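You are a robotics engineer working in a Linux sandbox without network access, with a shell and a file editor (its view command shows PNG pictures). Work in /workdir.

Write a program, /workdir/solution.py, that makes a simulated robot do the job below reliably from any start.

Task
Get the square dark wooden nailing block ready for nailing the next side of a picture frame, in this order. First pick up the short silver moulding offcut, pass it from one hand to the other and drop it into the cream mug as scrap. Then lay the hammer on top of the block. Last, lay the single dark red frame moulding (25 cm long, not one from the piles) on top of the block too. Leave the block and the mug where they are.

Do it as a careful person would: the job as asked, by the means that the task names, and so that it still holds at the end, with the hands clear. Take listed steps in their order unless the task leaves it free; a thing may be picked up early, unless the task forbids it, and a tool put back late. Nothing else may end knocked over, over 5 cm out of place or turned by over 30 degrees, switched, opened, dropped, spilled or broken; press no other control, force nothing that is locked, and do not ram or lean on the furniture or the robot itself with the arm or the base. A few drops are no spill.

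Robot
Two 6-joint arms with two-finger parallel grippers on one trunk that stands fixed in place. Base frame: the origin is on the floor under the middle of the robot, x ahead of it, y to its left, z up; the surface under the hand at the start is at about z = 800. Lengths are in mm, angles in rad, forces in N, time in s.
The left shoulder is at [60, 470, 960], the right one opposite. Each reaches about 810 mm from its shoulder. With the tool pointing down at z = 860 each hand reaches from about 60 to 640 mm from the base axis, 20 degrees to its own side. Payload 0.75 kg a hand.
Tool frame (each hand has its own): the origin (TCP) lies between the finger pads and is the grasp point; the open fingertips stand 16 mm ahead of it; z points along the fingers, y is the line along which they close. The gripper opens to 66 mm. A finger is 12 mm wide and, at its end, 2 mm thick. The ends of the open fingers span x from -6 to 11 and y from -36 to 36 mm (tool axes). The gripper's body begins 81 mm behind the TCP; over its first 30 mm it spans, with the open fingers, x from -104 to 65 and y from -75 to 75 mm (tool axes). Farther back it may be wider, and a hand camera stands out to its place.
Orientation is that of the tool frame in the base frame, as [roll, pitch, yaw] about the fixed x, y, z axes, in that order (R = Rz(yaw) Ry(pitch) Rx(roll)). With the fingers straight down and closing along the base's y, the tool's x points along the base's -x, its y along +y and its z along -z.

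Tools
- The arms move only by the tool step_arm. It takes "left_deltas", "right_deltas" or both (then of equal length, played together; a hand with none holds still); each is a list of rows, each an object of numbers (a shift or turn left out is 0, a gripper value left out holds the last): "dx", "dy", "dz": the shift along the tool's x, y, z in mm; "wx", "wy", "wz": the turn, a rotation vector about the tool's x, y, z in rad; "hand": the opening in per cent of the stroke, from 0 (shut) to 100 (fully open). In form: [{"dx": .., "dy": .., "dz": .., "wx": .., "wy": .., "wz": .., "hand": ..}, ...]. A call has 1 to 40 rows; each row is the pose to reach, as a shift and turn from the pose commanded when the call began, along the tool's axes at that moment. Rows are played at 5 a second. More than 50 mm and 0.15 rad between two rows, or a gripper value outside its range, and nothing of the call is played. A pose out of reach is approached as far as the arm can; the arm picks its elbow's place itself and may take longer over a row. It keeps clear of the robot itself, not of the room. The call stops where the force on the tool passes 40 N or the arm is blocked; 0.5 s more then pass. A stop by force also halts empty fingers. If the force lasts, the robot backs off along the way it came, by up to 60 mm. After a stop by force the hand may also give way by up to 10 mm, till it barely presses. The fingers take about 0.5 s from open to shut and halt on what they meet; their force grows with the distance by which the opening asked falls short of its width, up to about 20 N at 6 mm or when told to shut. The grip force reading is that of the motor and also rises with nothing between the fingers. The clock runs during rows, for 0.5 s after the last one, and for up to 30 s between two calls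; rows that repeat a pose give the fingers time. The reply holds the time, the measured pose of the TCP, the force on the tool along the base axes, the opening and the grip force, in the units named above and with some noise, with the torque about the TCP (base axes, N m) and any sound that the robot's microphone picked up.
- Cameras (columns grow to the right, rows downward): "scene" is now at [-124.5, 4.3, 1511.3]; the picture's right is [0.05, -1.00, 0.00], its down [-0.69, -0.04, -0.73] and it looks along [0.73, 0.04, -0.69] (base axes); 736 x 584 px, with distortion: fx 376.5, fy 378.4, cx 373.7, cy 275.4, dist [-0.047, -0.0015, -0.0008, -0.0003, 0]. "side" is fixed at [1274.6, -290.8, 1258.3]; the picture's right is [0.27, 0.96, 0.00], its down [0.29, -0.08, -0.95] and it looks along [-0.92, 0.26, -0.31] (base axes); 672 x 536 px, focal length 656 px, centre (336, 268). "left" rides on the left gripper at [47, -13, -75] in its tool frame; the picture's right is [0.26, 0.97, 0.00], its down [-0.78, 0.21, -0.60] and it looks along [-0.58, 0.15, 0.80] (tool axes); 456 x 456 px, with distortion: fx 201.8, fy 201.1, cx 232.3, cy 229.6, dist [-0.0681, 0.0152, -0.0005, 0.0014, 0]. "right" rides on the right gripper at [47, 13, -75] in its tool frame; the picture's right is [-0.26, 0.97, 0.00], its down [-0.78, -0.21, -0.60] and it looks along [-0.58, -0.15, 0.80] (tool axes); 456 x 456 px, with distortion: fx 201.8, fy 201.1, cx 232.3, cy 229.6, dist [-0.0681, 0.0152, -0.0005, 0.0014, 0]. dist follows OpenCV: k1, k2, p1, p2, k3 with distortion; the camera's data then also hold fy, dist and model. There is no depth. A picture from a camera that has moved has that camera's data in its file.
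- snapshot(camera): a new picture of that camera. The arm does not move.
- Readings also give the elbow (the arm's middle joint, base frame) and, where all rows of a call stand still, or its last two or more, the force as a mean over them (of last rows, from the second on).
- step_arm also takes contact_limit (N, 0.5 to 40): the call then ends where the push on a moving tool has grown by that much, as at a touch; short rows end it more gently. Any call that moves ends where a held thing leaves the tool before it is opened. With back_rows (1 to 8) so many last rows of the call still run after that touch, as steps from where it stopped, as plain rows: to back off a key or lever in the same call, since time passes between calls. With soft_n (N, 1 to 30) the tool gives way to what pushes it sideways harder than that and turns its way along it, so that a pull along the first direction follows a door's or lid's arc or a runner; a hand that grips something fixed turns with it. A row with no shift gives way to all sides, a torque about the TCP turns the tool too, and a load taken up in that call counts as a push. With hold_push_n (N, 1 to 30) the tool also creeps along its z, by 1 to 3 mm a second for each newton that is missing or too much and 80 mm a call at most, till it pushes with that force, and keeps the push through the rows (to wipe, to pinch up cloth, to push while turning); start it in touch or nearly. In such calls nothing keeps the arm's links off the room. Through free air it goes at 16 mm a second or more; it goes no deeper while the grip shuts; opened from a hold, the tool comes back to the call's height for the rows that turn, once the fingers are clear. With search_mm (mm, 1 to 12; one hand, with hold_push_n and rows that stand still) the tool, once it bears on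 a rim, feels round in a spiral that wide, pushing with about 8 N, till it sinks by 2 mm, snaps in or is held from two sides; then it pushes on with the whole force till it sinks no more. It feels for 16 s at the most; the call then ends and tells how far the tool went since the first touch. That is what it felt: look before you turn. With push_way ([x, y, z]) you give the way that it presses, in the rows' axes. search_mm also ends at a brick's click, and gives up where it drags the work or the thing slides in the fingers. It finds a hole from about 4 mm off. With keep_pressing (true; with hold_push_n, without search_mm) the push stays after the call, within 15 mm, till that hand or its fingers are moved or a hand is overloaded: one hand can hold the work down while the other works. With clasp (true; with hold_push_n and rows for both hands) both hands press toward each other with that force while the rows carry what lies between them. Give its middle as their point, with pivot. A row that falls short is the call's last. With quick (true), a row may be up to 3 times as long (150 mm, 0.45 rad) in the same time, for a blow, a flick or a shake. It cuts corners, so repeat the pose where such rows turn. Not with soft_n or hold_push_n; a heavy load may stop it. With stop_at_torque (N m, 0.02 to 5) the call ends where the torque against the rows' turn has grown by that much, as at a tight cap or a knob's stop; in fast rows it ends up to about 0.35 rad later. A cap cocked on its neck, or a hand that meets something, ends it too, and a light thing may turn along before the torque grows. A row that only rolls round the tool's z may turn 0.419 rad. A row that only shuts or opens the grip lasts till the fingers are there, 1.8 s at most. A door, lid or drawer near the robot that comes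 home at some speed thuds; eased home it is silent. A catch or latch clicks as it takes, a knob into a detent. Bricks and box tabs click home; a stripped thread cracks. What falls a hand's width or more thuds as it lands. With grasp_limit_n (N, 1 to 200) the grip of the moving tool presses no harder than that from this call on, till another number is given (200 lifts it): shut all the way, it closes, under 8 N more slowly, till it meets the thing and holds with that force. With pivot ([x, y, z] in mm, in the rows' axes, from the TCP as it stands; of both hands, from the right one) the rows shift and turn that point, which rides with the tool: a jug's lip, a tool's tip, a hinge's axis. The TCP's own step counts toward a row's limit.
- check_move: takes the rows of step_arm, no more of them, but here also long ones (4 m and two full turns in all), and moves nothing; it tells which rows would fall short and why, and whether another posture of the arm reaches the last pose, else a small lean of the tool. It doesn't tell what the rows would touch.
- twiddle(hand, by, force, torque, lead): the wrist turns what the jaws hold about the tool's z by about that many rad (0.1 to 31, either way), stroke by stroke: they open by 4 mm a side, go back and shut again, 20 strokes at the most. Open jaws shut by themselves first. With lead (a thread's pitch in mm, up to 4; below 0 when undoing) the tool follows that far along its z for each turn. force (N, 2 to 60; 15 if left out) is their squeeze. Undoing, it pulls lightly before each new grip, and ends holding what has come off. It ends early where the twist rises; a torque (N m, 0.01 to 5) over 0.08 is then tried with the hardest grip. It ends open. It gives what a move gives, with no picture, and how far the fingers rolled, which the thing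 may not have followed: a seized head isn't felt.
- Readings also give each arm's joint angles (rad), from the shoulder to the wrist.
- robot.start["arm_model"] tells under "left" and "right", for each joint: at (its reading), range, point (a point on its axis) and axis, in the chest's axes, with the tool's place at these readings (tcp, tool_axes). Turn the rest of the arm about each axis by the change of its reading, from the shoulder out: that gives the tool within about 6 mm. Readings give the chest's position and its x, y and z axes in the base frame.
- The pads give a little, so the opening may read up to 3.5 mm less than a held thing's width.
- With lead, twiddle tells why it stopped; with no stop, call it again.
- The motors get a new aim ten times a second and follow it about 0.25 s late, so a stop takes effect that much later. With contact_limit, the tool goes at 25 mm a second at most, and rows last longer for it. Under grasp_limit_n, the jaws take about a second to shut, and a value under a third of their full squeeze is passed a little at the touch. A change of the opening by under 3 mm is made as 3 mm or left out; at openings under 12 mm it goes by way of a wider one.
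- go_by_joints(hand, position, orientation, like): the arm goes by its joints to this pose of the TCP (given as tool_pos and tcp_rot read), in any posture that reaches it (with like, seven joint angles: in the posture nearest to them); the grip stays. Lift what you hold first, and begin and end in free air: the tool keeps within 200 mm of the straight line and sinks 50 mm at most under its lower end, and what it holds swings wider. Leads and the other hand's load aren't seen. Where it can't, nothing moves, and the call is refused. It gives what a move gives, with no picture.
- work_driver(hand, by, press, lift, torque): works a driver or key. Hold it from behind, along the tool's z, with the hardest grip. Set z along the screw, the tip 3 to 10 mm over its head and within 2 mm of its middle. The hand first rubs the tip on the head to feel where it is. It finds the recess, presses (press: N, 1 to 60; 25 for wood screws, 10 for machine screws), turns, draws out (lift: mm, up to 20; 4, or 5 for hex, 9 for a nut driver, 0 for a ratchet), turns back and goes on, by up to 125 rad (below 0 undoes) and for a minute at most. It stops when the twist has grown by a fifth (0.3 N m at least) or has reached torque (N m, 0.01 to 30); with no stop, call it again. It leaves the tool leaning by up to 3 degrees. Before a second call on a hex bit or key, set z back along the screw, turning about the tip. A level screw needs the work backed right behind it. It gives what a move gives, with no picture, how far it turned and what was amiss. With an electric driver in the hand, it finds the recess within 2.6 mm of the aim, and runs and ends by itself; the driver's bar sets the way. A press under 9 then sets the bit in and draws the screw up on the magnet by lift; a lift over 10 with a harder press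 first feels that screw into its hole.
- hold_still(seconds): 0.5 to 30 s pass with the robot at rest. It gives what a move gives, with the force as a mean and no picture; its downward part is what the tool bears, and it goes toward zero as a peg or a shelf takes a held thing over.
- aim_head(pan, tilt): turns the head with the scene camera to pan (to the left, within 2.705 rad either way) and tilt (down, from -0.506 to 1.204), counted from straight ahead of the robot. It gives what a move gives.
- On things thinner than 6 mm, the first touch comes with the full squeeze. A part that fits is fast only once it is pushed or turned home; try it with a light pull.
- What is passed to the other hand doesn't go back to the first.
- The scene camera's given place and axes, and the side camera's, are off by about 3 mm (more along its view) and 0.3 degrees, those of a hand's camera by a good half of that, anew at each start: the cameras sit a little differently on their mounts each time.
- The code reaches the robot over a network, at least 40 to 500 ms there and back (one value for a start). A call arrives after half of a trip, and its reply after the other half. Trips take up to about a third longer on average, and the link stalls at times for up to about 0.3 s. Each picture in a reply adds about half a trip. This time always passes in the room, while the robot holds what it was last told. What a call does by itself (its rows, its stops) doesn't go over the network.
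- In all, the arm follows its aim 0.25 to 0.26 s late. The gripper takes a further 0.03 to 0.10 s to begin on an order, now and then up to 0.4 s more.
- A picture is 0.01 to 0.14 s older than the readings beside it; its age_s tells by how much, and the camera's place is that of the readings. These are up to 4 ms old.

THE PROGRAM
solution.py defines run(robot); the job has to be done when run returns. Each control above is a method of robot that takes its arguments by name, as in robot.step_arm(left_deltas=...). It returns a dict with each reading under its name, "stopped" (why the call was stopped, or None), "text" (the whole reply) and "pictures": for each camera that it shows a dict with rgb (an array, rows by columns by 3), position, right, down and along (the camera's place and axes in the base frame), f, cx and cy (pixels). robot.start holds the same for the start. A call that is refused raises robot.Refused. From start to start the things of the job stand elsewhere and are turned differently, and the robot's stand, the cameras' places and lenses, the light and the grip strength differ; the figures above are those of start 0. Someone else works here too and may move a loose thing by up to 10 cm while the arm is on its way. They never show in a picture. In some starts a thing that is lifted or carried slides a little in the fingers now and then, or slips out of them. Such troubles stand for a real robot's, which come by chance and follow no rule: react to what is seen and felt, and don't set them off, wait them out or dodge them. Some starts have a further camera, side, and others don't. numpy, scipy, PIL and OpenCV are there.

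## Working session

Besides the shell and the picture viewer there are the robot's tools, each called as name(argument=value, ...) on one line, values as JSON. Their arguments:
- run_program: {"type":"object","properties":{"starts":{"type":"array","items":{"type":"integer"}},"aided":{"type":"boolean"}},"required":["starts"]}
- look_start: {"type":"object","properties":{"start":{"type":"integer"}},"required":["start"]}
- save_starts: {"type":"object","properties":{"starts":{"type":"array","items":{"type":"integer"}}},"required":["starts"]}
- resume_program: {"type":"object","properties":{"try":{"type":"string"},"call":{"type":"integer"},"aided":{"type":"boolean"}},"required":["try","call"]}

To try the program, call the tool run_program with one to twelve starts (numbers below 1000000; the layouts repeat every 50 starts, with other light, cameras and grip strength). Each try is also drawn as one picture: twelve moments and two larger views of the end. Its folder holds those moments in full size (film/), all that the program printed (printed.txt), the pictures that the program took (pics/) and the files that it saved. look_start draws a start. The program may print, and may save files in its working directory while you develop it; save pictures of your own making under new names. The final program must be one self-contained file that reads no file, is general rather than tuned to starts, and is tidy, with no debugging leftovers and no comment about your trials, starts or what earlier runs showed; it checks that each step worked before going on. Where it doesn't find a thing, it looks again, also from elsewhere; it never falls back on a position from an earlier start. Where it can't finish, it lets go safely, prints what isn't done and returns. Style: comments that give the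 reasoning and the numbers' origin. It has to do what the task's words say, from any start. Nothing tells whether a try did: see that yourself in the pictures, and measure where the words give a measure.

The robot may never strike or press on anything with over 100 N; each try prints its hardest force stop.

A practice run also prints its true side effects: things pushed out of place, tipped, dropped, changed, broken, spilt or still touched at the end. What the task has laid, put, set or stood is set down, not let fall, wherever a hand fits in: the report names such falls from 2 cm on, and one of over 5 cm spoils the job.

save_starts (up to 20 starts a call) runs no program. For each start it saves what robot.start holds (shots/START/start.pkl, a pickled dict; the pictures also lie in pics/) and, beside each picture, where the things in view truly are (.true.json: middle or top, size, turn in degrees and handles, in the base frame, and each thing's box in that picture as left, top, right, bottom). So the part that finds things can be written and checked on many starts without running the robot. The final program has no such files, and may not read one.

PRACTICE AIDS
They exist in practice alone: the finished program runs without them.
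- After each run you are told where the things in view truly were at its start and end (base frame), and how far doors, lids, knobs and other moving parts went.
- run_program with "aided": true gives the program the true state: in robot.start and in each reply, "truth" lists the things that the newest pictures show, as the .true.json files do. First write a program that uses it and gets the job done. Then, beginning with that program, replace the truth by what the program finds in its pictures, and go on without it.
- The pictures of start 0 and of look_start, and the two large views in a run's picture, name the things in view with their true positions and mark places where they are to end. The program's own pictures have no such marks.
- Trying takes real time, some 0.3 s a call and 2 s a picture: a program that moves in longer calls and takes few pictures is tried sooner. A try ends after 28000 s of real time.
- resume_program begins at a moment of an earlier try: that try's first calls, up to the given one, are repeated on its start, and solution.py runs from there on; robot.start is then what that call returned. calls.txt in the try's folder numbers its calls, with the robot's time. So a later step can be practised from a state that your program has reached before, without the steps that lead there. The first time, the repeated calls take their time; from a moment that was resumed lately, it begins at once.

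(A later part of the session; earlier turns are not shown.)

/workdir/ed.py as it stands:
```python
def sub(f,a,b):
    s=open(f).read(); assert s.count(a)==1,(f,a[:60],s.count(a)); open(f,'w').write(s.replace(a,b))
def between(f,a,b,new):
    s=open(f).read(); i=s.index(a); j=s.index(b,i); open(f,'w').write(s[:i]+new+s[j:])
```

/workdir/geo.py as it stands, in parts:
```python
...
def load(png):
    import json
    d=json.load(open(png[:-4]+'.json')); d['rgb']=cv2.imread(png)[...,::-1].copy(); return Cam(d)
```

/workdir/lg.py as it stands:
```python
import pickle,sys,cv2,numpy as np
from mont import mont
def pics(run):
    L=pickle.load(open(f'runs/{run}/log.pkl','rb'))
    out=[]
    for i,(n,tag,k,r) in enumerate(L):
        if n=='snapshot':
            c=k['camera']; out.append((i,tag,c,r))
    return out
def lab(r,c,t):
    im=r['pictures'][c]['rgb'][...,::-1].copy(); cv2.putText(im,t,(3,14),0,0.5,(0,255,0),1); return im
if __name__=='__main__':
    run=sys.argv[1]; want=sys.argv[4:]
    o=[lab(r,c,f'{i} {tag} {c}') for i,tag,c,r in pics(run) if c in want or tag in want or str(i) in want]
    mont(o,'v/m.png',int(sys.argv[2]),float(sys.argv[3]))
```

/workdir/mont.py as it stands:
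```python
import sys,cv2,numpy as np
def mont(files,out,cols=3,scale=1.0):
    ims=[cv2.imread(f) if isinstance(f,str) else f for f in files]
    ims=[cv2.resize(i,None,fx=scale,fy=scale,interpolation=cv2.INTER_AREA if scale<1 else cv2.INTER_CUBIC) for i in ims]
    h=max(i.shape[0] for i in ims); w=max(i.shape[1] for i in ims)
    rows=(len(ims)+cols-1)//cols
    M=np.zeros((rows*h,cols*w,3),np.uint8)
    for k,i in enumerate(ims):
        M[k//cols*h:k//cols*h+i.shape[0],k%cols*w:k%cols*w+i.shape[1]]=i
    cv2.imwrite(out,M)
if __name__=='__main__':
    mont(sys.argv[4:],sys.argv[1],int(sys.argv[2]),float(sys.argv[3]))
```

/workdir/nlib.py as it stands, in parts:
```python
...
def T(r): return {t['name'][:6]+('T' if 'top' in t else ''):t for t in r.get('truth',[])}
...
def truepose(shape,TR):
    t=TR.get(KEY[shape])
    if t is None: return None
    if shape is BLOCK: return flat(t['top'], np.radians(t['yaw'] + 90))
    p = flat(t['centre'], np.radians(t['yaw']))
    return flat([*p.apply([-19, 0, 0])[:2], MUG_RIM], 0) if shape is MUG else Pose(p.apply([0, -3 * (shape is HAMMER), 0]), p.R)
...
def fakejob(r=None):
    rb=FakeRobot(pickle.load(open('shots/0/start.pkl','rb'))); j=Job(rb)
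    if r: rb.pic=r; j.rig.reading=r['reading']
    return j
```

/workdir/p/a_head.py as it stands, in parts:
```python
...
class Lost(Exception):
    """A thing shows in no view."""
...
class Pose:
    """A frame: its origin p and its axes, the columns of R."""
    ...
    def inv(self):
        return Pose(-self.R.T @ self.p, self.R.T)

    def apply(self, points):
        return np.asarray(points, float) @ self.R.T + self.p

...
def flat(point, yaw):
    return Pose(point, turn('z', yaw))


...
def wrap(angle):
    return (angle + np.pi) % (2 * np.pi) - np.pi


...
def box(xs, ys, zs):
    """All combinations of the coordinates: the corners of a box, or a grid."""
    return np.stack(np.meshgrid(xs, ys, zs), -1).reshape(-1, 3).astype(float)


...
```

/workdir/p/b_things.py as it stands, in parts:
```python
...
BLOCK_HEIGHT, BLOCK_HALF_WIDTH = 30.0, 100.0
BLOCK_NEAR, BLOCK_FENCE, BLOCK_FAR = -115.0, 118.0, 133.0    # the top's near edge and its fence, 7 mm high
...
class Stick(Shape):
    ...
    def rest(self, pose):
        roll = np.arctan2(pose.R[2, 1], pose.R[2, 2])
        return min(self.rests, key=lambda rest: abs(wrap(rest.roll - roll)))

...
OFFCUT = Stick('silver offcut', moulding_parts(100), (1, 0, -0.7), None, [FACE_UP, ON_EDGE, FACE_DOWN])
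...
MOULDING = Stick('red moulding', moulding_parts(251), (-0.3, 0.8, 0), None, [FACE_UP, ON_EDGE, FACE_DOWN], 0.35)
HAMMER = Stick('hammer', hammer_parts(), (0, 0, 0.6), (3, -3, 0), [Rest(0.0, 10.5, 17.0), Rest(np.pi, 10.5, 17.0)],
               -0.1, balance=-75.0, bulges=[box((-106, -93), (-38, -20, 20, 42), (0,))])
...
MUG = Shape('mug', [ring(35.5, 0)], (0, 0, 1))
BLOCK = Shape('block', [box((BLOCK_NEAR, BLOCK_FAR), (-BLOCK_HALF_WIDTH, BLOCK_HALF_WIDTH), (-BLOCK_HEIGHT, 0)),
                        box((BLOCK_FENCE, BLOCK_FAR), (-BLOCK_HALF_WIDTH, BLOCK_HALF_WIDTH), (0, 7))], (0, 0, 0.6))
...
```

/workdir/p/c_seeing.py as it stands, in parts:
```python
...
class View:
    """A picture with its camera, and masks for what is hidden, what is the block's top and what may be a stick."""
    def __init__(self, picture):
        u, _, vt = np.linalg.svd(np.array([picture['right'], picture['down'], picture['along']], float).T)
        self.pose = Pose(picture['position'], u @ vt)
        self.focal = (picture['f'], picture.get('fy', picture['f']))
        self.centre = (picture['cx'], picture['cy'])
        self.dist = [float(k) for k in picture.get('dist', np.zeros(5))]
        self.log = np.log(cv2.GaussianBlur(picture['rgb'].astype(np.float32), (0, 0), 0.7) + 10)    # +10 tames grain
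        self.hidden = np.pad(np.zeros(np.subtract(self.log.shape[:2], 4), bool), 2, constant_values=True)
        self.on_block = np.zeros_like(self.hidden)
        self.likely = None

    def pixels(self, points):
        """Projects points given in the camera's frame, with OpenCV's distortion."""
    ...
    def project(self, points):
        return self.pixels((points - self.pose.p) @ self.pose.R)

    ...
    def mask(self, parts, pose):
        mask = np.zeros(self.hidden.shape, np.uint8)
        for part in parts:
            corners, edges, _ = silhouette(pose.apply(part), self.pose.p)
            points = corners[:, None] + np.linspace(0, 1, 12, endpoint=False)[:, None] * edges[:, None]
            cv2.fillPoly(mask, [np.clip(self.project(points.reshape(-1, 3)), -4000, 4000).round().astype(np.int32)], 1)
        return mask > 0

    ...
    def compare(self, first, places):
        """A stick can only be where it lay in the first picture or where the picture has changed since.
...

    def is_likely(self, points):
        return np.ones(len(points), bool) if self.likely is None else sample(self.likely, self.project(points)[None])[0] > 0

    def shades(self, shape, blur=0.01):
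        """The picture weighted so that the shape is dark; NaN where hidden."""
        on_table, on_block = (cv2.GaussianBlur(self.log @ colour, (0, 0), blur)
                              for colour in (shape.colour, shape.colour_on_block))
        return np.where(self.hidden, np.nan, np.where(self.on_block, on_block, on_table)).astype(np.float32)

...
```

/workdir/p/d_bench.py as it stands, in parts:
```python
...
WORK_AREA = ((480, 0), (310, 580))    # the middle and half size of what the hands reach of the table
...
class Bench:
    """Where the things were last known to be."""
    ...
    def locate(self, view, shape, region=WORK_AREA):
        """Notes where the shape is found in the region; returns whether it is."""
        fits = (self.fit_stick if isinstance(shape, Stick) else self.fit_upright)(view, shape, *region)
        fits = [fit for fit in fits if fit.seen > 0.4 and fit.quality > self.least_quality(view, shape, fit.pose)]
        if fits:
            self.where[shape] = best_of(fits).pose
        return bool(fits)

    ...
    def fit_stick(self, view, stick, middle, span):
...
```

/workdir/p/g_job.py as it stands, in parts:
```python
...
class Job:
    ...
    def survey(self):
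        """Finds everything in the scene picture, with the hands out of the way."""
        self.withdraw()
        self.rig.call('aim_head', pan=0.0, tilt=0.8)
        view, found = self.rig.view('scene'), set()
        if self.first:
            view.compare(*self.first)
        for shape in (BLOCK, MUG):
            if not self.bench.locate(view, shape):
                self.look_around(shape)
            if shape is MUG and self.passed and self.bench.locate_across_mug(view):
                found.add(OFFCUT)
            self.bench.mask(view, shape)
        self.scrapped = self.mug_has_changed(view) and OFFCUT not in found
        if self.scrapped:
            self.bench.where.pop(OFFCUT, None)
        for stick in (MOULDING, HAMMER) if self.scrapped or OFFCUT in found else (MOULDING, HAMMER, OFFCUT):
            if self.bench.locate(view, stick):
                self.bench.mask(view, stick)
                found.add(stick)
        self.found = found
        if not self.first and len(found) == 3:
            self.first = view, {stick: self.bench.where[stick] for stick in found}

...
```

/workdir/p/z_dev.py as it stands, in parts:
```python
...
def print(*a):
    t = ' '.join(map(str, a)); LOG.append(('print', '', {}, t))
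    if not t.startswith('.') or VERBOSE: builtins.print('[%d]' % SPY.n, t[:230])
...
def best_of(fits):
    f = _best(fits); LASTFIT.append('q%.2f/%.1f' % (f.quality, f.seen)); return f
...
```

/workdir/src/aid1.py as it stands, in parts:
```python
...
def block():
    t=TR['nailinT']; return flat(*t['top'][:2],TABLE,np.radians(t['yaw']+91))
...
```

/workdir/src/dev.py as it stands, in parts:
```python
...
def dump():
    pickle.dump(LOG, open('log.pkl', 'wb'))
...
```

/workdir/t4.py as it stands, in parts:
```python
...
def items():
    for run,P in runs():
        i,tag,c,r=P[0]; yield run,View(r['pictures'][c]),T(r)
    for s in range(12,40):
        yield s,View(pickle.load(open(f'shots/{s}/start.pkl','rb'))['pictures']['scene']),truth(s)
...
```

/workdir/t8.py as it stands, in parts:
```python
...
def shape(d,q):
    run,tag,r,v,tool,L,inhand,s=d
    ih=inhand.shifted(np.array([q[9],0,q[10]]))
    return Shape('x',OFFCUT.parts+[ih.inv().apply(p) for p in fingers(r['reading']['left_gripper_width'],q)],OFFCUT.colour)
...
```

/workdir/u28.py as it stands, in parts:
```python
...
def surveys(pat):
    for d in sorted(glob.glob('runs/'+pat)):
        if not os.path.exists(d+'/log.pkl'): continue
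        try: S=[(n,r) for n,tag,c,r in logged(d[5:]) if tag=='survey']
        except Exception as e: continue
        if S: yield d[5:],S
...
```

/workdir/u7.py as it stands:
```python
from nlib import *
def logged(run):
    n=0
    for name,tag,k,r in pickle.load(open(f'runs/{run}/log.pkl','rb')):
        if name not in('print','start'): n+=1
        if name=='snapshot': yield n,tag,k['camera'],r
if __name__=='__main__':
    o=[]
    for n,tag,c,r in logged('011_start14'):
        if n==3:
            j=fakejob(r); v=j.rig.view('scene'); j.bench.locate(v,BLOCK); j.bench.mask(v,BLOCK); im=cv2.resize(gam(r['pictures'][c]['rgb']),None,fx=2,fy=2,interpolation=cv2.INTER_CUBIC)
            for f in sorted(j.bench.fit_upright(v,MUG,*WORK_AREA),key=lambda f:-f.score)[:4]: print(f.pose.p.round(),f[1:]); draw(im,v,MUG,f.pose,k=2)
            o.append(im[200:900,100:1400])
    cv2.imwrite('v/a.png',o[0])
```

View /workdir/v/m.png

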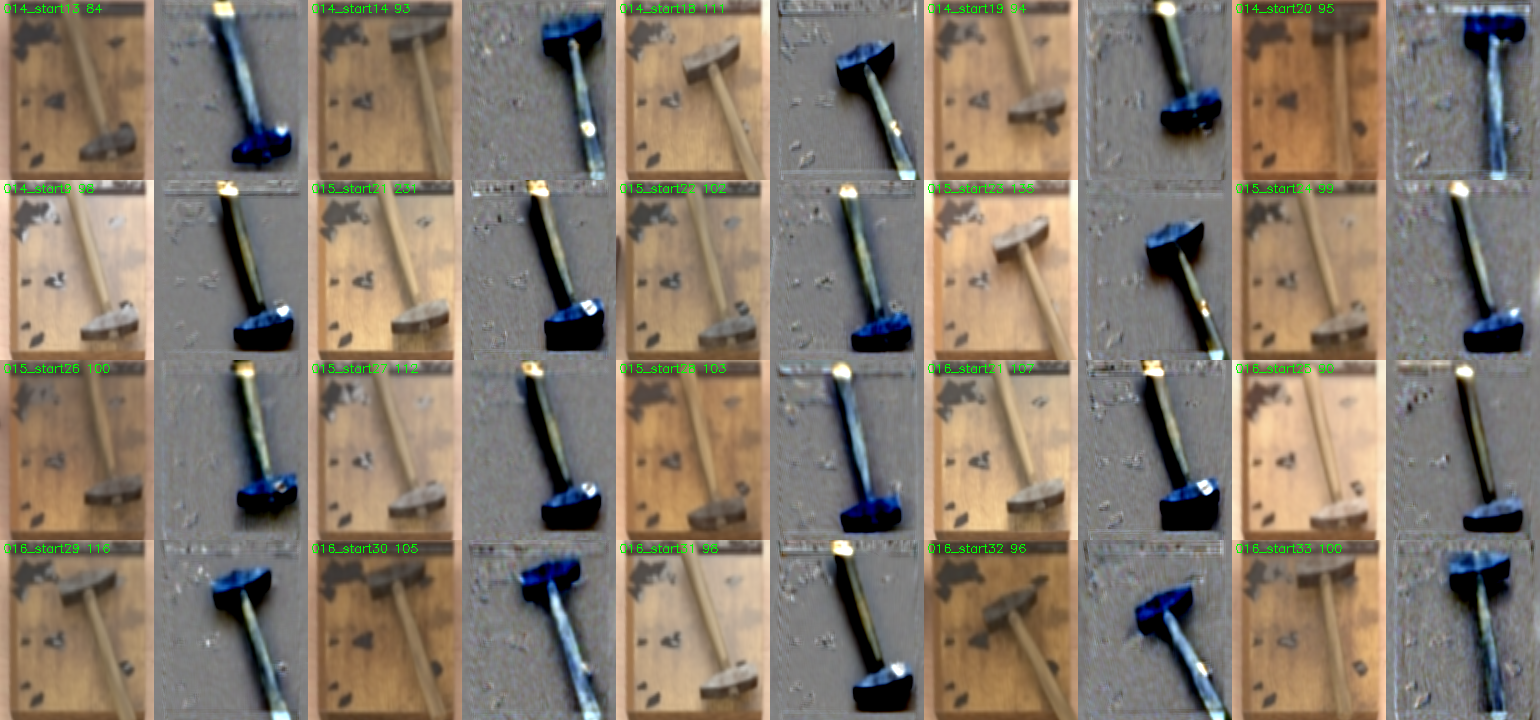

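```bash
cd /workdir && cp -r p old/p_before_change && cat ed.py && python - <<'EOF'
from ed import *
sub('p/c_seeing.py', """        self.likely = None

""", """        self.likely = self.new_on_block = None

""")
sub('p/c_seeing.py', """    def is_likely(self, points):""", """    def compare_block(self, first, was, block):
        \"\"\"Notes how much the block's top differs from when it was bare, wherever the block and the head now are.\"\"\"
        corners = box((BLOCK_NEAR, BLOCK_FAR), (-BLOCK_HALF_WIDTH, BLOCK_HALF_WIDTH), (0,))
        warp = cv2.getPerspectiveTransform(*(np.float32(view.project(pose.apply(corners)))
                                             for view, pose in ((first, was), (self, block))))
        self.new_on_block = np.linalg.norm(self.log - cv2.warpPerspective(first.log, warp, self.hidden.shape[::-1]), axis=2)

    def is_likely(self, points):""")
sub('p/c_seeing.py', """        on_table, on_block = (cv2.GaussianBlur(self.log @ colour, (0, 0), blur)
                              for colour in (shape.colour, shape.colour_on_block))
""", """        on_table, on_block = self.log @ shape.colour, self.log @ shape.colour_on_block
        if shape is HAMMER and self.new_on_block is not None:    # in glaring light, wood on wood has no hue of its own
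            on_block = -self.new_on_block
        on_table, on_block = (cv2.GaussianBlur(shade, (0, 0), blur) for shade in (on_table, on_block))
""")
sub('p/g_job.py', """            self.bench.mask(view, shape)
        self.scrapped""", """            self.bench.mask(view, shape)
        if self.first:
            view.compare_block(self.first[0], self.first_block, self.bench.where[BLOCK])
        self.scrapped""")
sub('p/g_job.py', """            self.first = view, {stick""", """            self.first_block = self.bench.where[BLOCK]
            self.first = view, {stick""")
EOF
cat > u29.py <<'EOF'
# replay surveys with something on the block: best right fit and best wrong fit
from u28 import *
import nlib
FITS={}
_f=Bench.fit_stick
def fs(s,view,stick,*a):
    r=_f(s,view,stick,*a); FITS[stick]=r; return r
Bench.fit_stick=fs
for run,S in surveys(sys.argv[1]):
    j=fakejob(); j.withdraw=lambda:None; j.rig.call=lambda *a,**k:None
    def la(s): raise Lost(s.name)
    j.look_around=la; done=0
    for i,(n,r) in enumerate(S):
        TR=T(r); t=truepose(HAMMER,TR)
        if i and (t is None or t.p[2]<835) or done>=3: continue
        j.rig.robot.pic=r; j.rig.reading=r['reading']; FITS.clear()
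        for s in (HAMMER,MOULDING):
            t=truepose(s,TR)
            if j.first and t is not None and np.linalg.norm(t.p-j.first[1][s].p)>120: j.bench.where[s]=flat(t.p+(20,-15,0),t.yaw+.2); j.bench.carried.add(s)
        j.survey(); j.passed=True; o=[]
        if not i: continue
        done+=1
        for s in (HAMMER,MOULDING):
            t=truepose(s,TR)
            if t is None or t.p[2]<835: continue
            E=[(f,t.inv().apply(f.pose.apply(s.balance))-s.balance,np.degrees(wrap(f.pose.yaw-t.yaw))) for f in FITS.get(s,[]) if f.seen>0.4]
            ok=lambda e,y: abs(e[0])<30 and abs(e[1])<15 and (abs(y)<10 or s is MOULDING and abs(y)>170)
            g=sorted([x for x in E if ok(*x[1:])],key=lambda x:-x[0].score); b=sorted([x for x in E if not ok(*x[1:])],key=lambda x:-x[0].score)
            o.append(s.name[:3]+(' %s y%.0f r%.0f q%.2f s%.2f'%(g[0][1][:2].round(),g[0][2],np.degrees(s.rest(g[0][0].pose).roll),g[0][0].quality,g[0][0].score) if g else ' NONE')+(' | bad q%.2f s%.2f'%(b[0][0].quality,b[0][0].score) if b else ''))
        print(run,n,*o,flush=True)
EOF
(python u29.py '01[45]*' > /tmp/a.txt &  python u29.py '01[0126]*' > /tmp/b.txt; wait); cat /tmp/a.txt /tmp/b.txt
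```

```text
def sub(f,a,b):
    s=open(f).read(); assert s.count(a)==1,(f,a[:60],s.count(a)); open(f,'w').write(s.replace(a,b))
def between(f,a,b,new):
    s=open(f).read(); i=s.index(a); j=s.index(b,i); open(f,'w').write(s[:i]+new+s[j:])
014_start13 84 ham [2. 4.] y-5 r0 q0.73 s0.83 | bad q0.96 s1.06
014_start13 114 ham NONE | bad q0.96 s1.06 red [ 8. -8.] y1 r0 q0.85 s0.97 | bad q0.89 s0.90
014_start14 93 ham [ 25. -12.] y-5 r180 q0.86 s0.93 | bad q0.58 s0.67
014_start14 123 ham [ 23. -12.] y-5 r0 q0.90 s0.99 | bad q0.64 s0.73 red [-10.  -6.] y0 r90 q0.97 s0.97 | bad q0.90 s0.93
014_start18 111 ham [ 0. -7.] y-6 r0 q0.84 s0.97 | bad q0.79 s0.87
014_start18 142 ham [-3. -3.] y-8 r0 q0.88 s1.01 | bad q0.59 s0.60 red [-20.  -3.] y0 r90 q0.97 s1.00 | bad q0.92 s0.89
014_start19 94 ham [-15.  10.] y-1 r0 q0.92 s1.05 | bad q0.84 s0.85
014_start19 125 ham [-16.  11.] y-4 r0 q0.93 s0.98 | bad q0.79 s0.70 red [-30.   7.] y-1 r90 q0.91 s0.94 | bad q0.74 s0.75
014_start20 95 ham NONE | bad q0.83 s0.85
014_start20 124 ham NONE | bad q0.80 s0.83 red [-3.  1.] y0 r0 q0.91 s1.01 | bad q0.94 s1.00
014_start9 98 ham [-7.  5.] y3 r0 q0.97 s1.07 | bad q0.72 s0.76
014_start9 130 ham [-7.  5.] y3 r0 q0.96 s1.07 | bad q0.75 s0.76 red [24.  1.] y1 r0 q0.90 s0.99 | bad q0.87 s0.98
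015_start21 231 ham [-10.   8.] y1 r0 q0.96 s1.05 | bad q0.79 s0.81
015_start21 260 ham [-11.   9.] y1 r0 q0.96 s1.05 | bad q0.83 s0.81 red [17.  2.] y1 r0 q0.95 s1.03 | bad q0.89 s0.98
015_start22 102 ham [-9. 14.] y4 r0 q0.98 s1.01 | bad q0.74 s0.75
015_start22 133 ham [-9. 15.] y3 r0 q0.96 s1.02 | bad q0.95 s0.95 red [25.  4.] y-0 r0 q0.89 s0.65 | bad q0.87 s0.58
015_start23 135 ham [ 0. -7.] y-5 r0 q0.88 s1.01 | bad q0.60 s0.66
015_start23 166 ham [ 0. -6.] y-6 r0 q0.88 s1.01 | bad q0.60 s0.66 red [-15.  -5.] y-0 r90 q0.97 s0.99 | bad q0.91 s0.88
015_start24 99 ham [-7.  5.] y4 r0 q0.99 s1.05 | bad q0.77 s0.79
015_start24 128 ham [-7.  5.] y4 r0 q0.98 s1.03 | bad q0.75 s0.73 red [16.  3.] y0 r0 q0.96 s1.01 | bad q0.84 s0.94
015_start26 100 ham [-19.  12.] y2 r180 q0.97 s1.03 | bad q0.81 s0.83
015_start26 132 ham [-16.  12.] y2 r0 q0.95 s1.06 | bad q0.82 s0.83 red [-1.  1.] y-0 r0 q0.95 s1.01 | bad q0.93 s0.99
015_start27 112 ham [-6. 11.] y2 r0 q0.96 s1.07 | bad q0.79 s0.81
015_start27 141 ham [-7. 11.] y2 r0 q0.97 s1.05 | bad q0.87 s0.85 red [-2.  4.] y0 r0 q0.88 s0.97
015_start28 103 ham NONE | bad q0.98 s1.00
015_start28 132 ham NONE | bad q0.98 s1.00 red [-22.  -6.] y-0 r90 q0.93 s0.98 | bad q0.93 s0.89
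010_start1 88 ham [-6.  5.] y4 r0 q0.92 s0.99 | bad q0.71 s0.81
010_start1 120 ham [-8.  4.] y4 r0 q0.96 s0.99 | bad q0.83 s0.85 red [-11.  10.] y-1 r90 q0.91 s0.92 | bad q0.91 s0.93
010_start15 144 ham [ 15. -13.] y-1 r0 q0.80 s0.93 | bad q0.64 s0.73
010_start15 174 ham [ 15. -12.] y-1 r0 q0.80 s0.93 | bad q0.65 s0.74 red [17.  4.] y0 r0 q0.99 s0.99 | bad q0.87 s0.94
010_start17 103 ham [ 23. -15.] y5 r180 q0.70 s0.78 | bad q0.70 s0.81
010_start17 134 ham [20. -9.] y4 r0 q0.83 s0.94 | bad q0.66 s0.77 red [17.  0.] y-0 r0 q0.99 s1.03
010_start2 93 ham NONE | bad q0.98 s1.07
010_start2 128 ham NONE | bad q0.97 s1.04 red [20.  5.] y1 r90 q0.96 s1.00 | bad q0.96 s0.99
010_start3 114 ham [-4. -8.] y-5 r0 q0.97 s1.11 | bad q0.83 s0.89
010_start3 147 ham [-4. -8.] y-5 r0 q0.97 s1.11 | bad q0.82 s0.81 red [23.  3.] y0 r0 q1.00 s1.05 | bad q0.92 s1.01
010_start5 95 ham [-5. 10.] y4 r0 q0.97 s1.03 | bad q0.79 s0.81
010_start5 116 ham [-1. 10.] y4 r0 q0.97 s1.04 | bad q0.78 s0.80
010_start5 147 ham [-17.  12.] y3 r180 q0.97 s0.96 | bad q0.87 s0.84 red [-1.  4.] y0 r0 q0.95 s1.05 | bad q0.90 s0.89
011_start10 92 ham [ 28. -15.] y1 r0 q0.84 s0.97 | bad q0.78 s0.87
011_start10 122 ham [ 27. -13.] y0 r0 q0.87 s1.00 | bad q0.60 s0.70 red [ 4. -0.] y-0 r0 q0.90 s1.00 | bad q0.82 s0.82
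011_start12 104 ham [-4. -9.] y-4 r0 q0.86 s0.99 | bad q0.64 s0.69
011_start12 112 ham [-4. -9.] y-4 r0 q0.86 s0.99 | bad q0.66 s0.72
011_start12 120 ham [-4. -9.] y-4 r0 q0.86 s0.99 | bad q0.66 s0.71
011_start13 87 ham NONE | bad q0.99 s1.08
011_start13 98 ham [2. 4.] y-4 r0 q0.68 s0.77 | bad q0.97 s1.06
011_start13 109 ham NONE | bad q0.98 s1.08
011_start16 103 ham [  5. -14.] y-4 r0 q0.93 s1.04 | bad q0.92 s1.00
011_start16 135 ham [  3. -13.] y-5 r0 q0.95 s1.07 | bad q0.91 s0.99 red [-11. -10.] y0 r90 q0.95 s0.98 | bad q0.96 s0.97
011_start6 102 ham [ -6. -10.] y-6 r0 q0.80 s0.94 | bad q0.84 s0.95
011_start6 112 ham [ -6. -10.] y-7 r0 q0.79 s0.93 | bad q0.88 s0.96
011_start6 145 ham [ -6. -10.] y-6 r0 q0.78 s0.92 | bad q0.83 s0.95 red [-9. -8.] y0 r90 q0.92 s0.97 | bad q0.96 s0.90
011_start7 93 ham [ 3. -5.] y-8 r0 q0.79 s0.93 | bad q0.74 s0.85
011_start7 122 ham [ 3. -5.] y-8 r0 q0.79 s0.93 | bad q0.71 s0.59 red [-20.  -3.] y0 r90 q0.92 s0.93 | bad q0.90 s0.87
011_start9 124 ham [-17.   4.] y3 r0 q0.99 s1.09 | bad q0.84 s0.96
011_start9 161 ham [-21.   6.] y2 r0 q0.97 s1.05 | bad q0.79 s0.80 red [17.  1.] y-1 r0 q1.00 s1.03 | bad q0.93 s1.01
016_start21 107 ham [-11.   9.] y1 r0 q0.96 s1.06 | bad q0.78 s0.81
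016_start21 137 ham [-10.   9.] y2 r0 q0.96 s1.06 | bad q0.86 s0.83 red [29.  3.] y0 r0 q0.94 s1.02 | bad q0.90 s0.93
016_start25 90 ham [-29.  13.] y2 r0 q0.89 s0.92 | bad q0.80 s0.81
016_start25 99 ham [-26.   5.] y-0 r0 q0.90 s0.93 | bad q0.79 s0.80
016_start25 116 ham [-28.  13.] y2 r0 q0.90 s0.94 | bad q0.82 s0.83
016_start29 116 ham [  5. -15.] y-3 r0 q0.95 s1.05 | bad q0.93 s0.99
016_start29 146 ham [  2. -13.] y-4 r0 q0.97 s1.09 | bad q0.83 s0.95 red [11.  8.] y1 r0 q0.98 s0.95 | bad q0.83 s0.89
016_start30 105 ham [ -2. -14.] y-7 r0 q0.90 s0.98 | bad q0.77 s0.88
016_start30 122 ham [-1. -5.] y5 r0 q0.87 s0.93 | bad q0.88 s0.96
016_start30 156 ham [ -2. -14.] y-7 r0 q0.92 s1.02 | bad q0.85 s0.90 red [26.  3.] y-0 r90 q1.00 s1.01 | bad q0.91 s0.92
016_start31 98 ham [-12.   5.] y1 r180 q0.94 s0.98 | bad q0.78 s0.81
016_start31 132 ham [-12.   5.] y1 r180 q0.94 s0.98 | bad q0.84 s0.82 red [24. -0.] y0 r0 q0.94 s1.02 | bad q0.80 s0.92
016_start32 96 ham [-8. -3.] y-8 r0 q0.84 s0.98 | bad q0.75 s0.86
016_start32 125 ham [-8. -4.] y-8 r0 q0.84 s0.97 | bad q0.71 s0.82 red [13. -8.] y0 r90 q1.00 s0.69 | bad q0.89 s0.62
016_start33 100 ham [  8. -10.] y0 r180 q0.82 s0.88 | bad q0.81 s0.84
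016_start33 131 ham [ -8. -10.] y-1 r0 q0.78 s0.85 | bad q0.74 s0.83 red [ 7. -1.] y0 r0 q0.89 s0.97 | bad q0.98 s1.06
```

```bash
cd /workdir && cat > u30.py <<'EOF'
# cache of surveys with the hammer on the block, then a sweep of the shade used there
from u28 import *
import nlib,copy
def build():
    out=[]
    for run,S in surveys('01*'):
        j=fakejob(); j.withdraw=lambda:None; j.rig.call=lambda *a,**k:None
        def la(s): raise Lost(s.name)
        j.look_around=la; done=0
        for i,(n,r) in enumerate(S):
            TR=T(r); t=truepose(HAMMER,TR)
            if i and (t is None or t.p[2]<835) or done>=1: continue
            j.rig.robot.pic=r; j.rig.reading=r['reading']
            if not i: j.survey(); j.passed=True; continue
            if not j.first: break
            done+=1
            v=j.rig.view('scene'); v.compare(*j.first); b=j.bench
            for s in (BLOCK,MUG,MOULDING): b.locate(v,s); b.mask(v,s)
            b.where.pop(OFFCUT,None)
            corners = box((BLOCK_NEAR, BLOCK_FAR), (-BLOCK_HALF_WIDTH, BLOCK_HALF_WIDTH), (0,))
            warp = cv2.getPerspectiveTransform(*(np.float32(view.project(pose.apply(corners))) for view, pose in ((j.first[0], j.first_block), (v, b.where[BLOCK]))))
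            D=v.log-cv2.warpPerspective(j.first[0].log,warp,v.hidden.shape[::-1])
            t=b.where[BLOCK]@truepose(BLOCK,TR).inv()@t
            d=dict(v.__dict__); d['pose']=(v.pose.p,v.pose.R); d['log']=v.log.astype(np.float16); d['likely']=v.likely>0
            out.append((run,n,d,D.astype(np.float16),{s.name:(p.p,p.R) for s,p in b.where.items()},(t.p,t.R)))
    pickle.dump(out,open('/tmp/onblock.pkl','wb'))
def trial(name,fn,verbose=False):
    res=[]
    for run,n,d,D,where,t in pickle.load(open('/tmp/onblock.pkl','rb')):
        v=View.__new__(View); v.__dict__.update(d); v.pose=Pose(*d['pose']); v.log=d['log'].astype(np.float32); v.likely=d['likely'].astype(np.float32); t=Pose(*t)
        v.new_on_block=-fn(v.log,D.astype(np.float32)).astype(np.float32)
        b=Bench(); b.where={s:Pose(*where[s.name]) for s in (BLOCK,MUG,MOULDING)}; b.carried={HAMMER}; b.where[HAMMER]=flat(t.p+(15,-10,0),t.yaw+.15)
        F=[f for f in b.fit_stick(v,HAMMER,b.where[BLOCK].p,(130,130)) if f.seen>.4]
        if not F: res.append((run,0,99,99,180)); continue
        f=best_of(F); e=t.inv().apply(f.pose.apply(HAMMER.balance))-HAMMER.balance
        res.append((run,f.quality,e[0],e[1],np.degrees(wrap(f.pose.yaw-t.yaw))))
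    A=np.array([r[1:] for r in res]); bad=(abs(A[:,1])>25)|(abs(A[:,2])>12)|(abs(A[:,3])>8)
    print(name,'q min %.2f med %.2f'%(A[~bad,0].min(),np.median(A[:,0])),'rms',np.sqrt((A[~bad,1:]**2).mean(0)).round(1),'bad',[(r[0][:3]+r[0][9:],round(r[1],2),*map(round,r[2:])) for r,x in zip(res,bad) if x],len(A),flush=True)
N=lambda D:np.linalg.norm(D,axis=2)
if __name__=='__main__':
    if sys.argv[1]=='build': build()
    else:
        for e in sys.argv[1:]: trial(e,eval('lambda L,D:'+e))
EOF
python u30.py build; (python u30.py 'L@(3,-3,0)' 'D@(3,-3,0)' 'D@(3,-3,0)-0.3*N(D)' 'D@(3,-2.5,0)' 'D@(2,-1,-0.7)' > /tmp/a.txt & python u30.py 'L@(3,-2.5,0)' 'D@(3,-3,0)-0.6*N(D)' '-N(D-D.mean(2,keepdims=True))*3' '-N(D-0.8*D.mean(2,keepdims=True))*3' 'D@(1.5,0,-1.2)' > /tmp/b.txt; wait); cat /tmp/a.txt /tmp/b.txt
```

```text
L@(3,-3,0) q min 0.46 med 0.83 rms [11.9  4.   1.4] bad [] 33
D@(3,-3,0) q min 0.48 med 0.86 rms [11.4  3.6  1.6] bad [('0119', np.float32(0.72), 14, -16, 3)] 33
D@(3,-3,0)-0.3*N(D) q min 0.59 med 0.84 rms [4.  3.5 2.2] bad [('01112', np.float32(0.8), -4, -2, -10)] 33
D@(3,-2.5,0) q min 0.55 med 0.79 rms [4.1 5.7 3.1] bad [('01015', np.float32(0.68), 2, -13, 3), ('01017', np.float32(0.8), 3, -18, 5), ('01112', np.float32(0.79), -4, -2, -9), ('0119', np.float32(0.64), 4, 5, 10), ('01629', np.float32(0.72), 0, -14, 1)] 33
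D@(2,-1,-0.7) q min 0.49 med 0.68 rms [5.  4.9 2.9] bad [('01015', np.float32(0.58), -1, -1, -12), ('01017', np.float32(0.68), 3, -20, 5), ('01112', np.float32(0.6), -3, -12, -5), ('01116', np.float32(0.6), 0, -12, 1), ('0119', np.float32(0.67), 11, -18, 4), ('0149', np.float32(0.56), 3, 16, 2), ('01523', np.float32(0.56), -1, 1, -14), ('01625', np.float32(0.52), 0, 17, 2), ('01629', np.float32(0.57), 0, -13, 5), ('01631', np.float32(0.55), -1, 16, 1)] 33
L@(3,-2.5,0) q min 0.51 med 0.75 rms [4.5 5.2 3.2] bad [('01110', np.float32(0.61), 2, -13, 0), ('01112', np.float32(0.76), -5, -1, -10), ('0116', np.float32(0.71), 3, -13, 3), ('0149', np.float32(0.53), 3, -21, 1), ('01522', np.float32(0.67), 9, -17, 3)] 33
D@(3,-3,0)-0.6*N(D) q min 0.71 med 0.91 rms [1.4 6.5 2.6] bad [('01015', np.float32(0.77), 2, -13, 3), ('01017', np.float32(0.89), 4, -16, 4), ('01110', np.float32(0.75), -15, -15, 0), ('01629', np.float32(0.89), 1, -13, -1), ('01633', np.float32(0.77), 15, -15, 2)] 33
-N(D-D.mean(2,keepdims=True))*3 q min 0.66 med 0.84 rms [7.4 2.6 2.3] bad [('01110', np.float32(0.59), -19, 17, -3), ('01112', np.float32(0.72), 29, 1, -1), ('0119', np.float32(0.88), -28, 3, 3), ('01527', np.float32(0.69), -36, 1, -1)] 33
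-N(D-0.8*D.mean(2,keepdims=True))*3 q min 0.69 med 0.89 rms [3.8 6.3 3.4] bad [('0117', np.float32(0.69), 0, -7, -9), ('01633', np.float32(0.66), -6, 12, -1)] 33
D@(1.5,0,-1.2) q min 0.58 med 0.67 rms [5.1 5.8 3.5] bad [('01015', np.float32(0.61), -1, -2, -12), ('01017', np.float32(0.69), 3, -20, 5), ('01112', np.float32(0.63), 4, 27, -9), ('01116', np.float32(0.67), -1, -15, -2), ('0117', np.float32(0.62), 7, 38, -13), ('0119', np.float32(0.65), 5, 8, 9), ('01419', np.float32(0.63), 7, -12, 2), ('0149', np.float32(0.63), 3, 17, 1), ('01527', np.float32(0.72), 3, 17, 0), ('01625', np.float32(0.58), 1, 18, 2), ('01629', np.float32(0.55), -1, -13, 0), ('01631', np.float32(0.61), -1, 16, 1)] 33
```

```bash
cd /workdir && python - <<'EOF'
from ed import *
between('p/c_seeing.py', "    def compare_block(", "    def is_likely(", '''    def compare_block(self, first, was, block):
        """Notes how the block's top differs from when it was bare, which takes away its grain and chips."""
        corners = box((BLOCK_NEAR, BLOCK_FAR), (-BLOCK_HALF_WIDTH, BLOCK_HALF_WIDTH), (0,))
        warp = cv2.getPerspectiveTransform(np.float32(first.project(was.apply(corners))),
                                           np.float32(self.project(block.apply(corners))))
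        self.new_on_block = self.log - cv2.warpPerspective(first.log, warp, self.hidden.shape[::-1])

''')
sub('p/c_seeing.py', """        if shape is HAMMER and self.new_on_block is not None:    # in glaring light, wood on wood has no hue of its own
            on_block = -self.new_on_block
""", """        if shape is HAMMER and self.new_on_block is not None:
            # In glaring light the handle has the block's hue, so any change counts; but only a little, as its
            # shadow is a change too.
            on_block = self.new_on_block @ shape.colour_on_block - 0.35 * np.linalg.norm(self.new_on_block, axis=2)
""")
EOF
cat > u31.py <<'EOF'
from u28 import *
run='016_start25'; P={n:(tag,c,r) for n,tag,c,r in logged(run)}
j=fakejob(P[3][2]); j.withdraw=lambda:None; j.rig.call=lambda *a,**k:None; j.survey(); j.bench.carried.add(HAMMER)
for n,(tag,c,r) in P.items():
    if tag=='other_views':
        t=truepose(HAMMER,T(r)); j.bench.where[HAMMER]=flat(t.p+(10,10,0),t.yaw+.1)
        j.rig.robot.pic=r; j.rig.reading=r['reading']; v=j.rig.view(c); j.bench.mask(v,BLOCK)
        for f in sorted(j.bench.fit_stick(v,HAMMER,*WORK_AREA),key=lambda f:-f.score)[:9:2]: print(n,f.pose.p.round(),'y%.0f q%.2f seen%.2f s%.2f'%(np.degrees(f.pose.yaw),f.quality,f.seen,f.score))
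EOF
(python u31.py > /tmp/a.txt & python u29.py '016*' > /tmp/b.txt; wait); cat /tmp/a.txt /tmp/b.txt
```

```text
93 [ 194. -243.  810.] y90 q0.75 seen1.00 s0.71
93 [ 194. -239.  810.] y90 q0.74 seen1.00 s0.63
93 [ 195. -102.  810.] y90 q0.74 seen1.00 s0.58
93 [194.  17. 810.] y89 q0.72 seen1.00 s0.56
93 [ 194. -144.  810.] y-89 q0.72 seen1.00 s0.54
102 [ 194. -243.  810.] y90 q0.75 seen1.00 s0.71
102 [ 193. -174.  810.] y89 q0.72 seen1.00 s0.60
102 [195. -68. 810.] y90 q0.77 seen1.00 s0.59
102 [ 193. -189.  810.] y-89 q0.73 seen1.00 s0.57
102 [194. -69. 810.] y90 q0.76 seen1.00 s0.54
119 [405.  48. 840.] y106 q0.64 seen0.50 s0.69
119 [ 194. -239.  810.] y90 q0.74 seen1.00 s0.62
119 [ 194. -421.  810.] y89 q0.72 seen1.00 s0.61
119 [195. -73. 810.] y90 q0.76 seen1.00 s0.58
119 [ 193. -240.  810.] y-89 q0.70 seen1.00 s0.54
128 [ 194. -243.  810.] y90 q0.74 seen1.00 s0.69
128 [ 194. -239.  810.] y90 q0.74 seen1.00 s0.63
128 [195. -67. 810.] y90 q0.76 seen1.00 s0.58
128 [ 194. -269.  810.] y-90 q0.71 seen1.00 s0.56
128 [ 195. -267.  810.] y-90 q0.72 seen1.00 s0.54
016_start21 107 ham [2. 9.] y2 r0 q0.88 s1.01 | bad q0.74 s0.74
016_start21 137 ham [3. 7.] y3 r180 q0.94 s1.01 | bad q0.81 s0.76 red [29.  3.] y0 r0 q0.94 s1.02 | bad q0.90 s0.93
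016_start25 90 ham [-8.  4.] y2 r0 q0.65 s0.73 | bad q0.44 s0.49
016_start25 99 ham [-7.  5.] y1 r0 q0.71 s0.78 | bad q0.60 s0.61
016_start25 116 ham [-8.  5.] y2 r0 q0.71 s0.78 | bad q0.57 s0.60
016_start29 116 ham [ 2. -9.] y-0 r0 q0.81 s0.92 | bad q0.64 s0.72
016_start29 146 ham [ 2. -8.] y0 r0 q0.81 s0.92 | bad q0.70 s0.71 red [11.  8.] y1 r0 q0.98 s0.95 | bad q0.83 s0.89
016_start30 105 ham [-1. -7.] y-0 r0 q0.97 s1.04 | bad q0.73 s0.75
016_start30 122 ham [-1. -9.] y1 r0 q0.96 s1.03 | bad q0.73 s0.74
016_start30 156 ham [-1. -8.] y1 r0 q0.96 s1.04 | bad q0.73 s0.74 red [26.  3.] y-0 r90 q1.00 s1.01 | bad q0.91 s0.92
016_start31 98 ham [8. 0.] y4 r0 q0.89 s0.98 | bad q0.60 s0.63
016_start31 132 ham [ 8. -2.] y5 r0 q0.88 s0.96 | bad q0.62 s0.61 red [24. -0.] y0 r0 q0.94 s1.02 | bad q0.80 s0.92
016_start32 96 ham [-4.  0.] y1 r0 q0.93 s1.05
016_start32 125 ham [-5. -0.] y1 r0 q0.96 s1.08 | bad q0.48 s0.52 red [13. -8.] y0 r90 q1.00 s0.69 | bad q0.89 s0.62
016_start33 100 ham [-12.   3.] y-0 r0 q0.83 s0.88 | bad q0.66 s0.71
016_start33 131 ham [-11.   3.] y-1 r0 q0.78 s0.84 | bad q0.70 s0.75 red [ 7. -1.] y0 r0 q0.89 s0.97 | bad q0.98 s1.06
```

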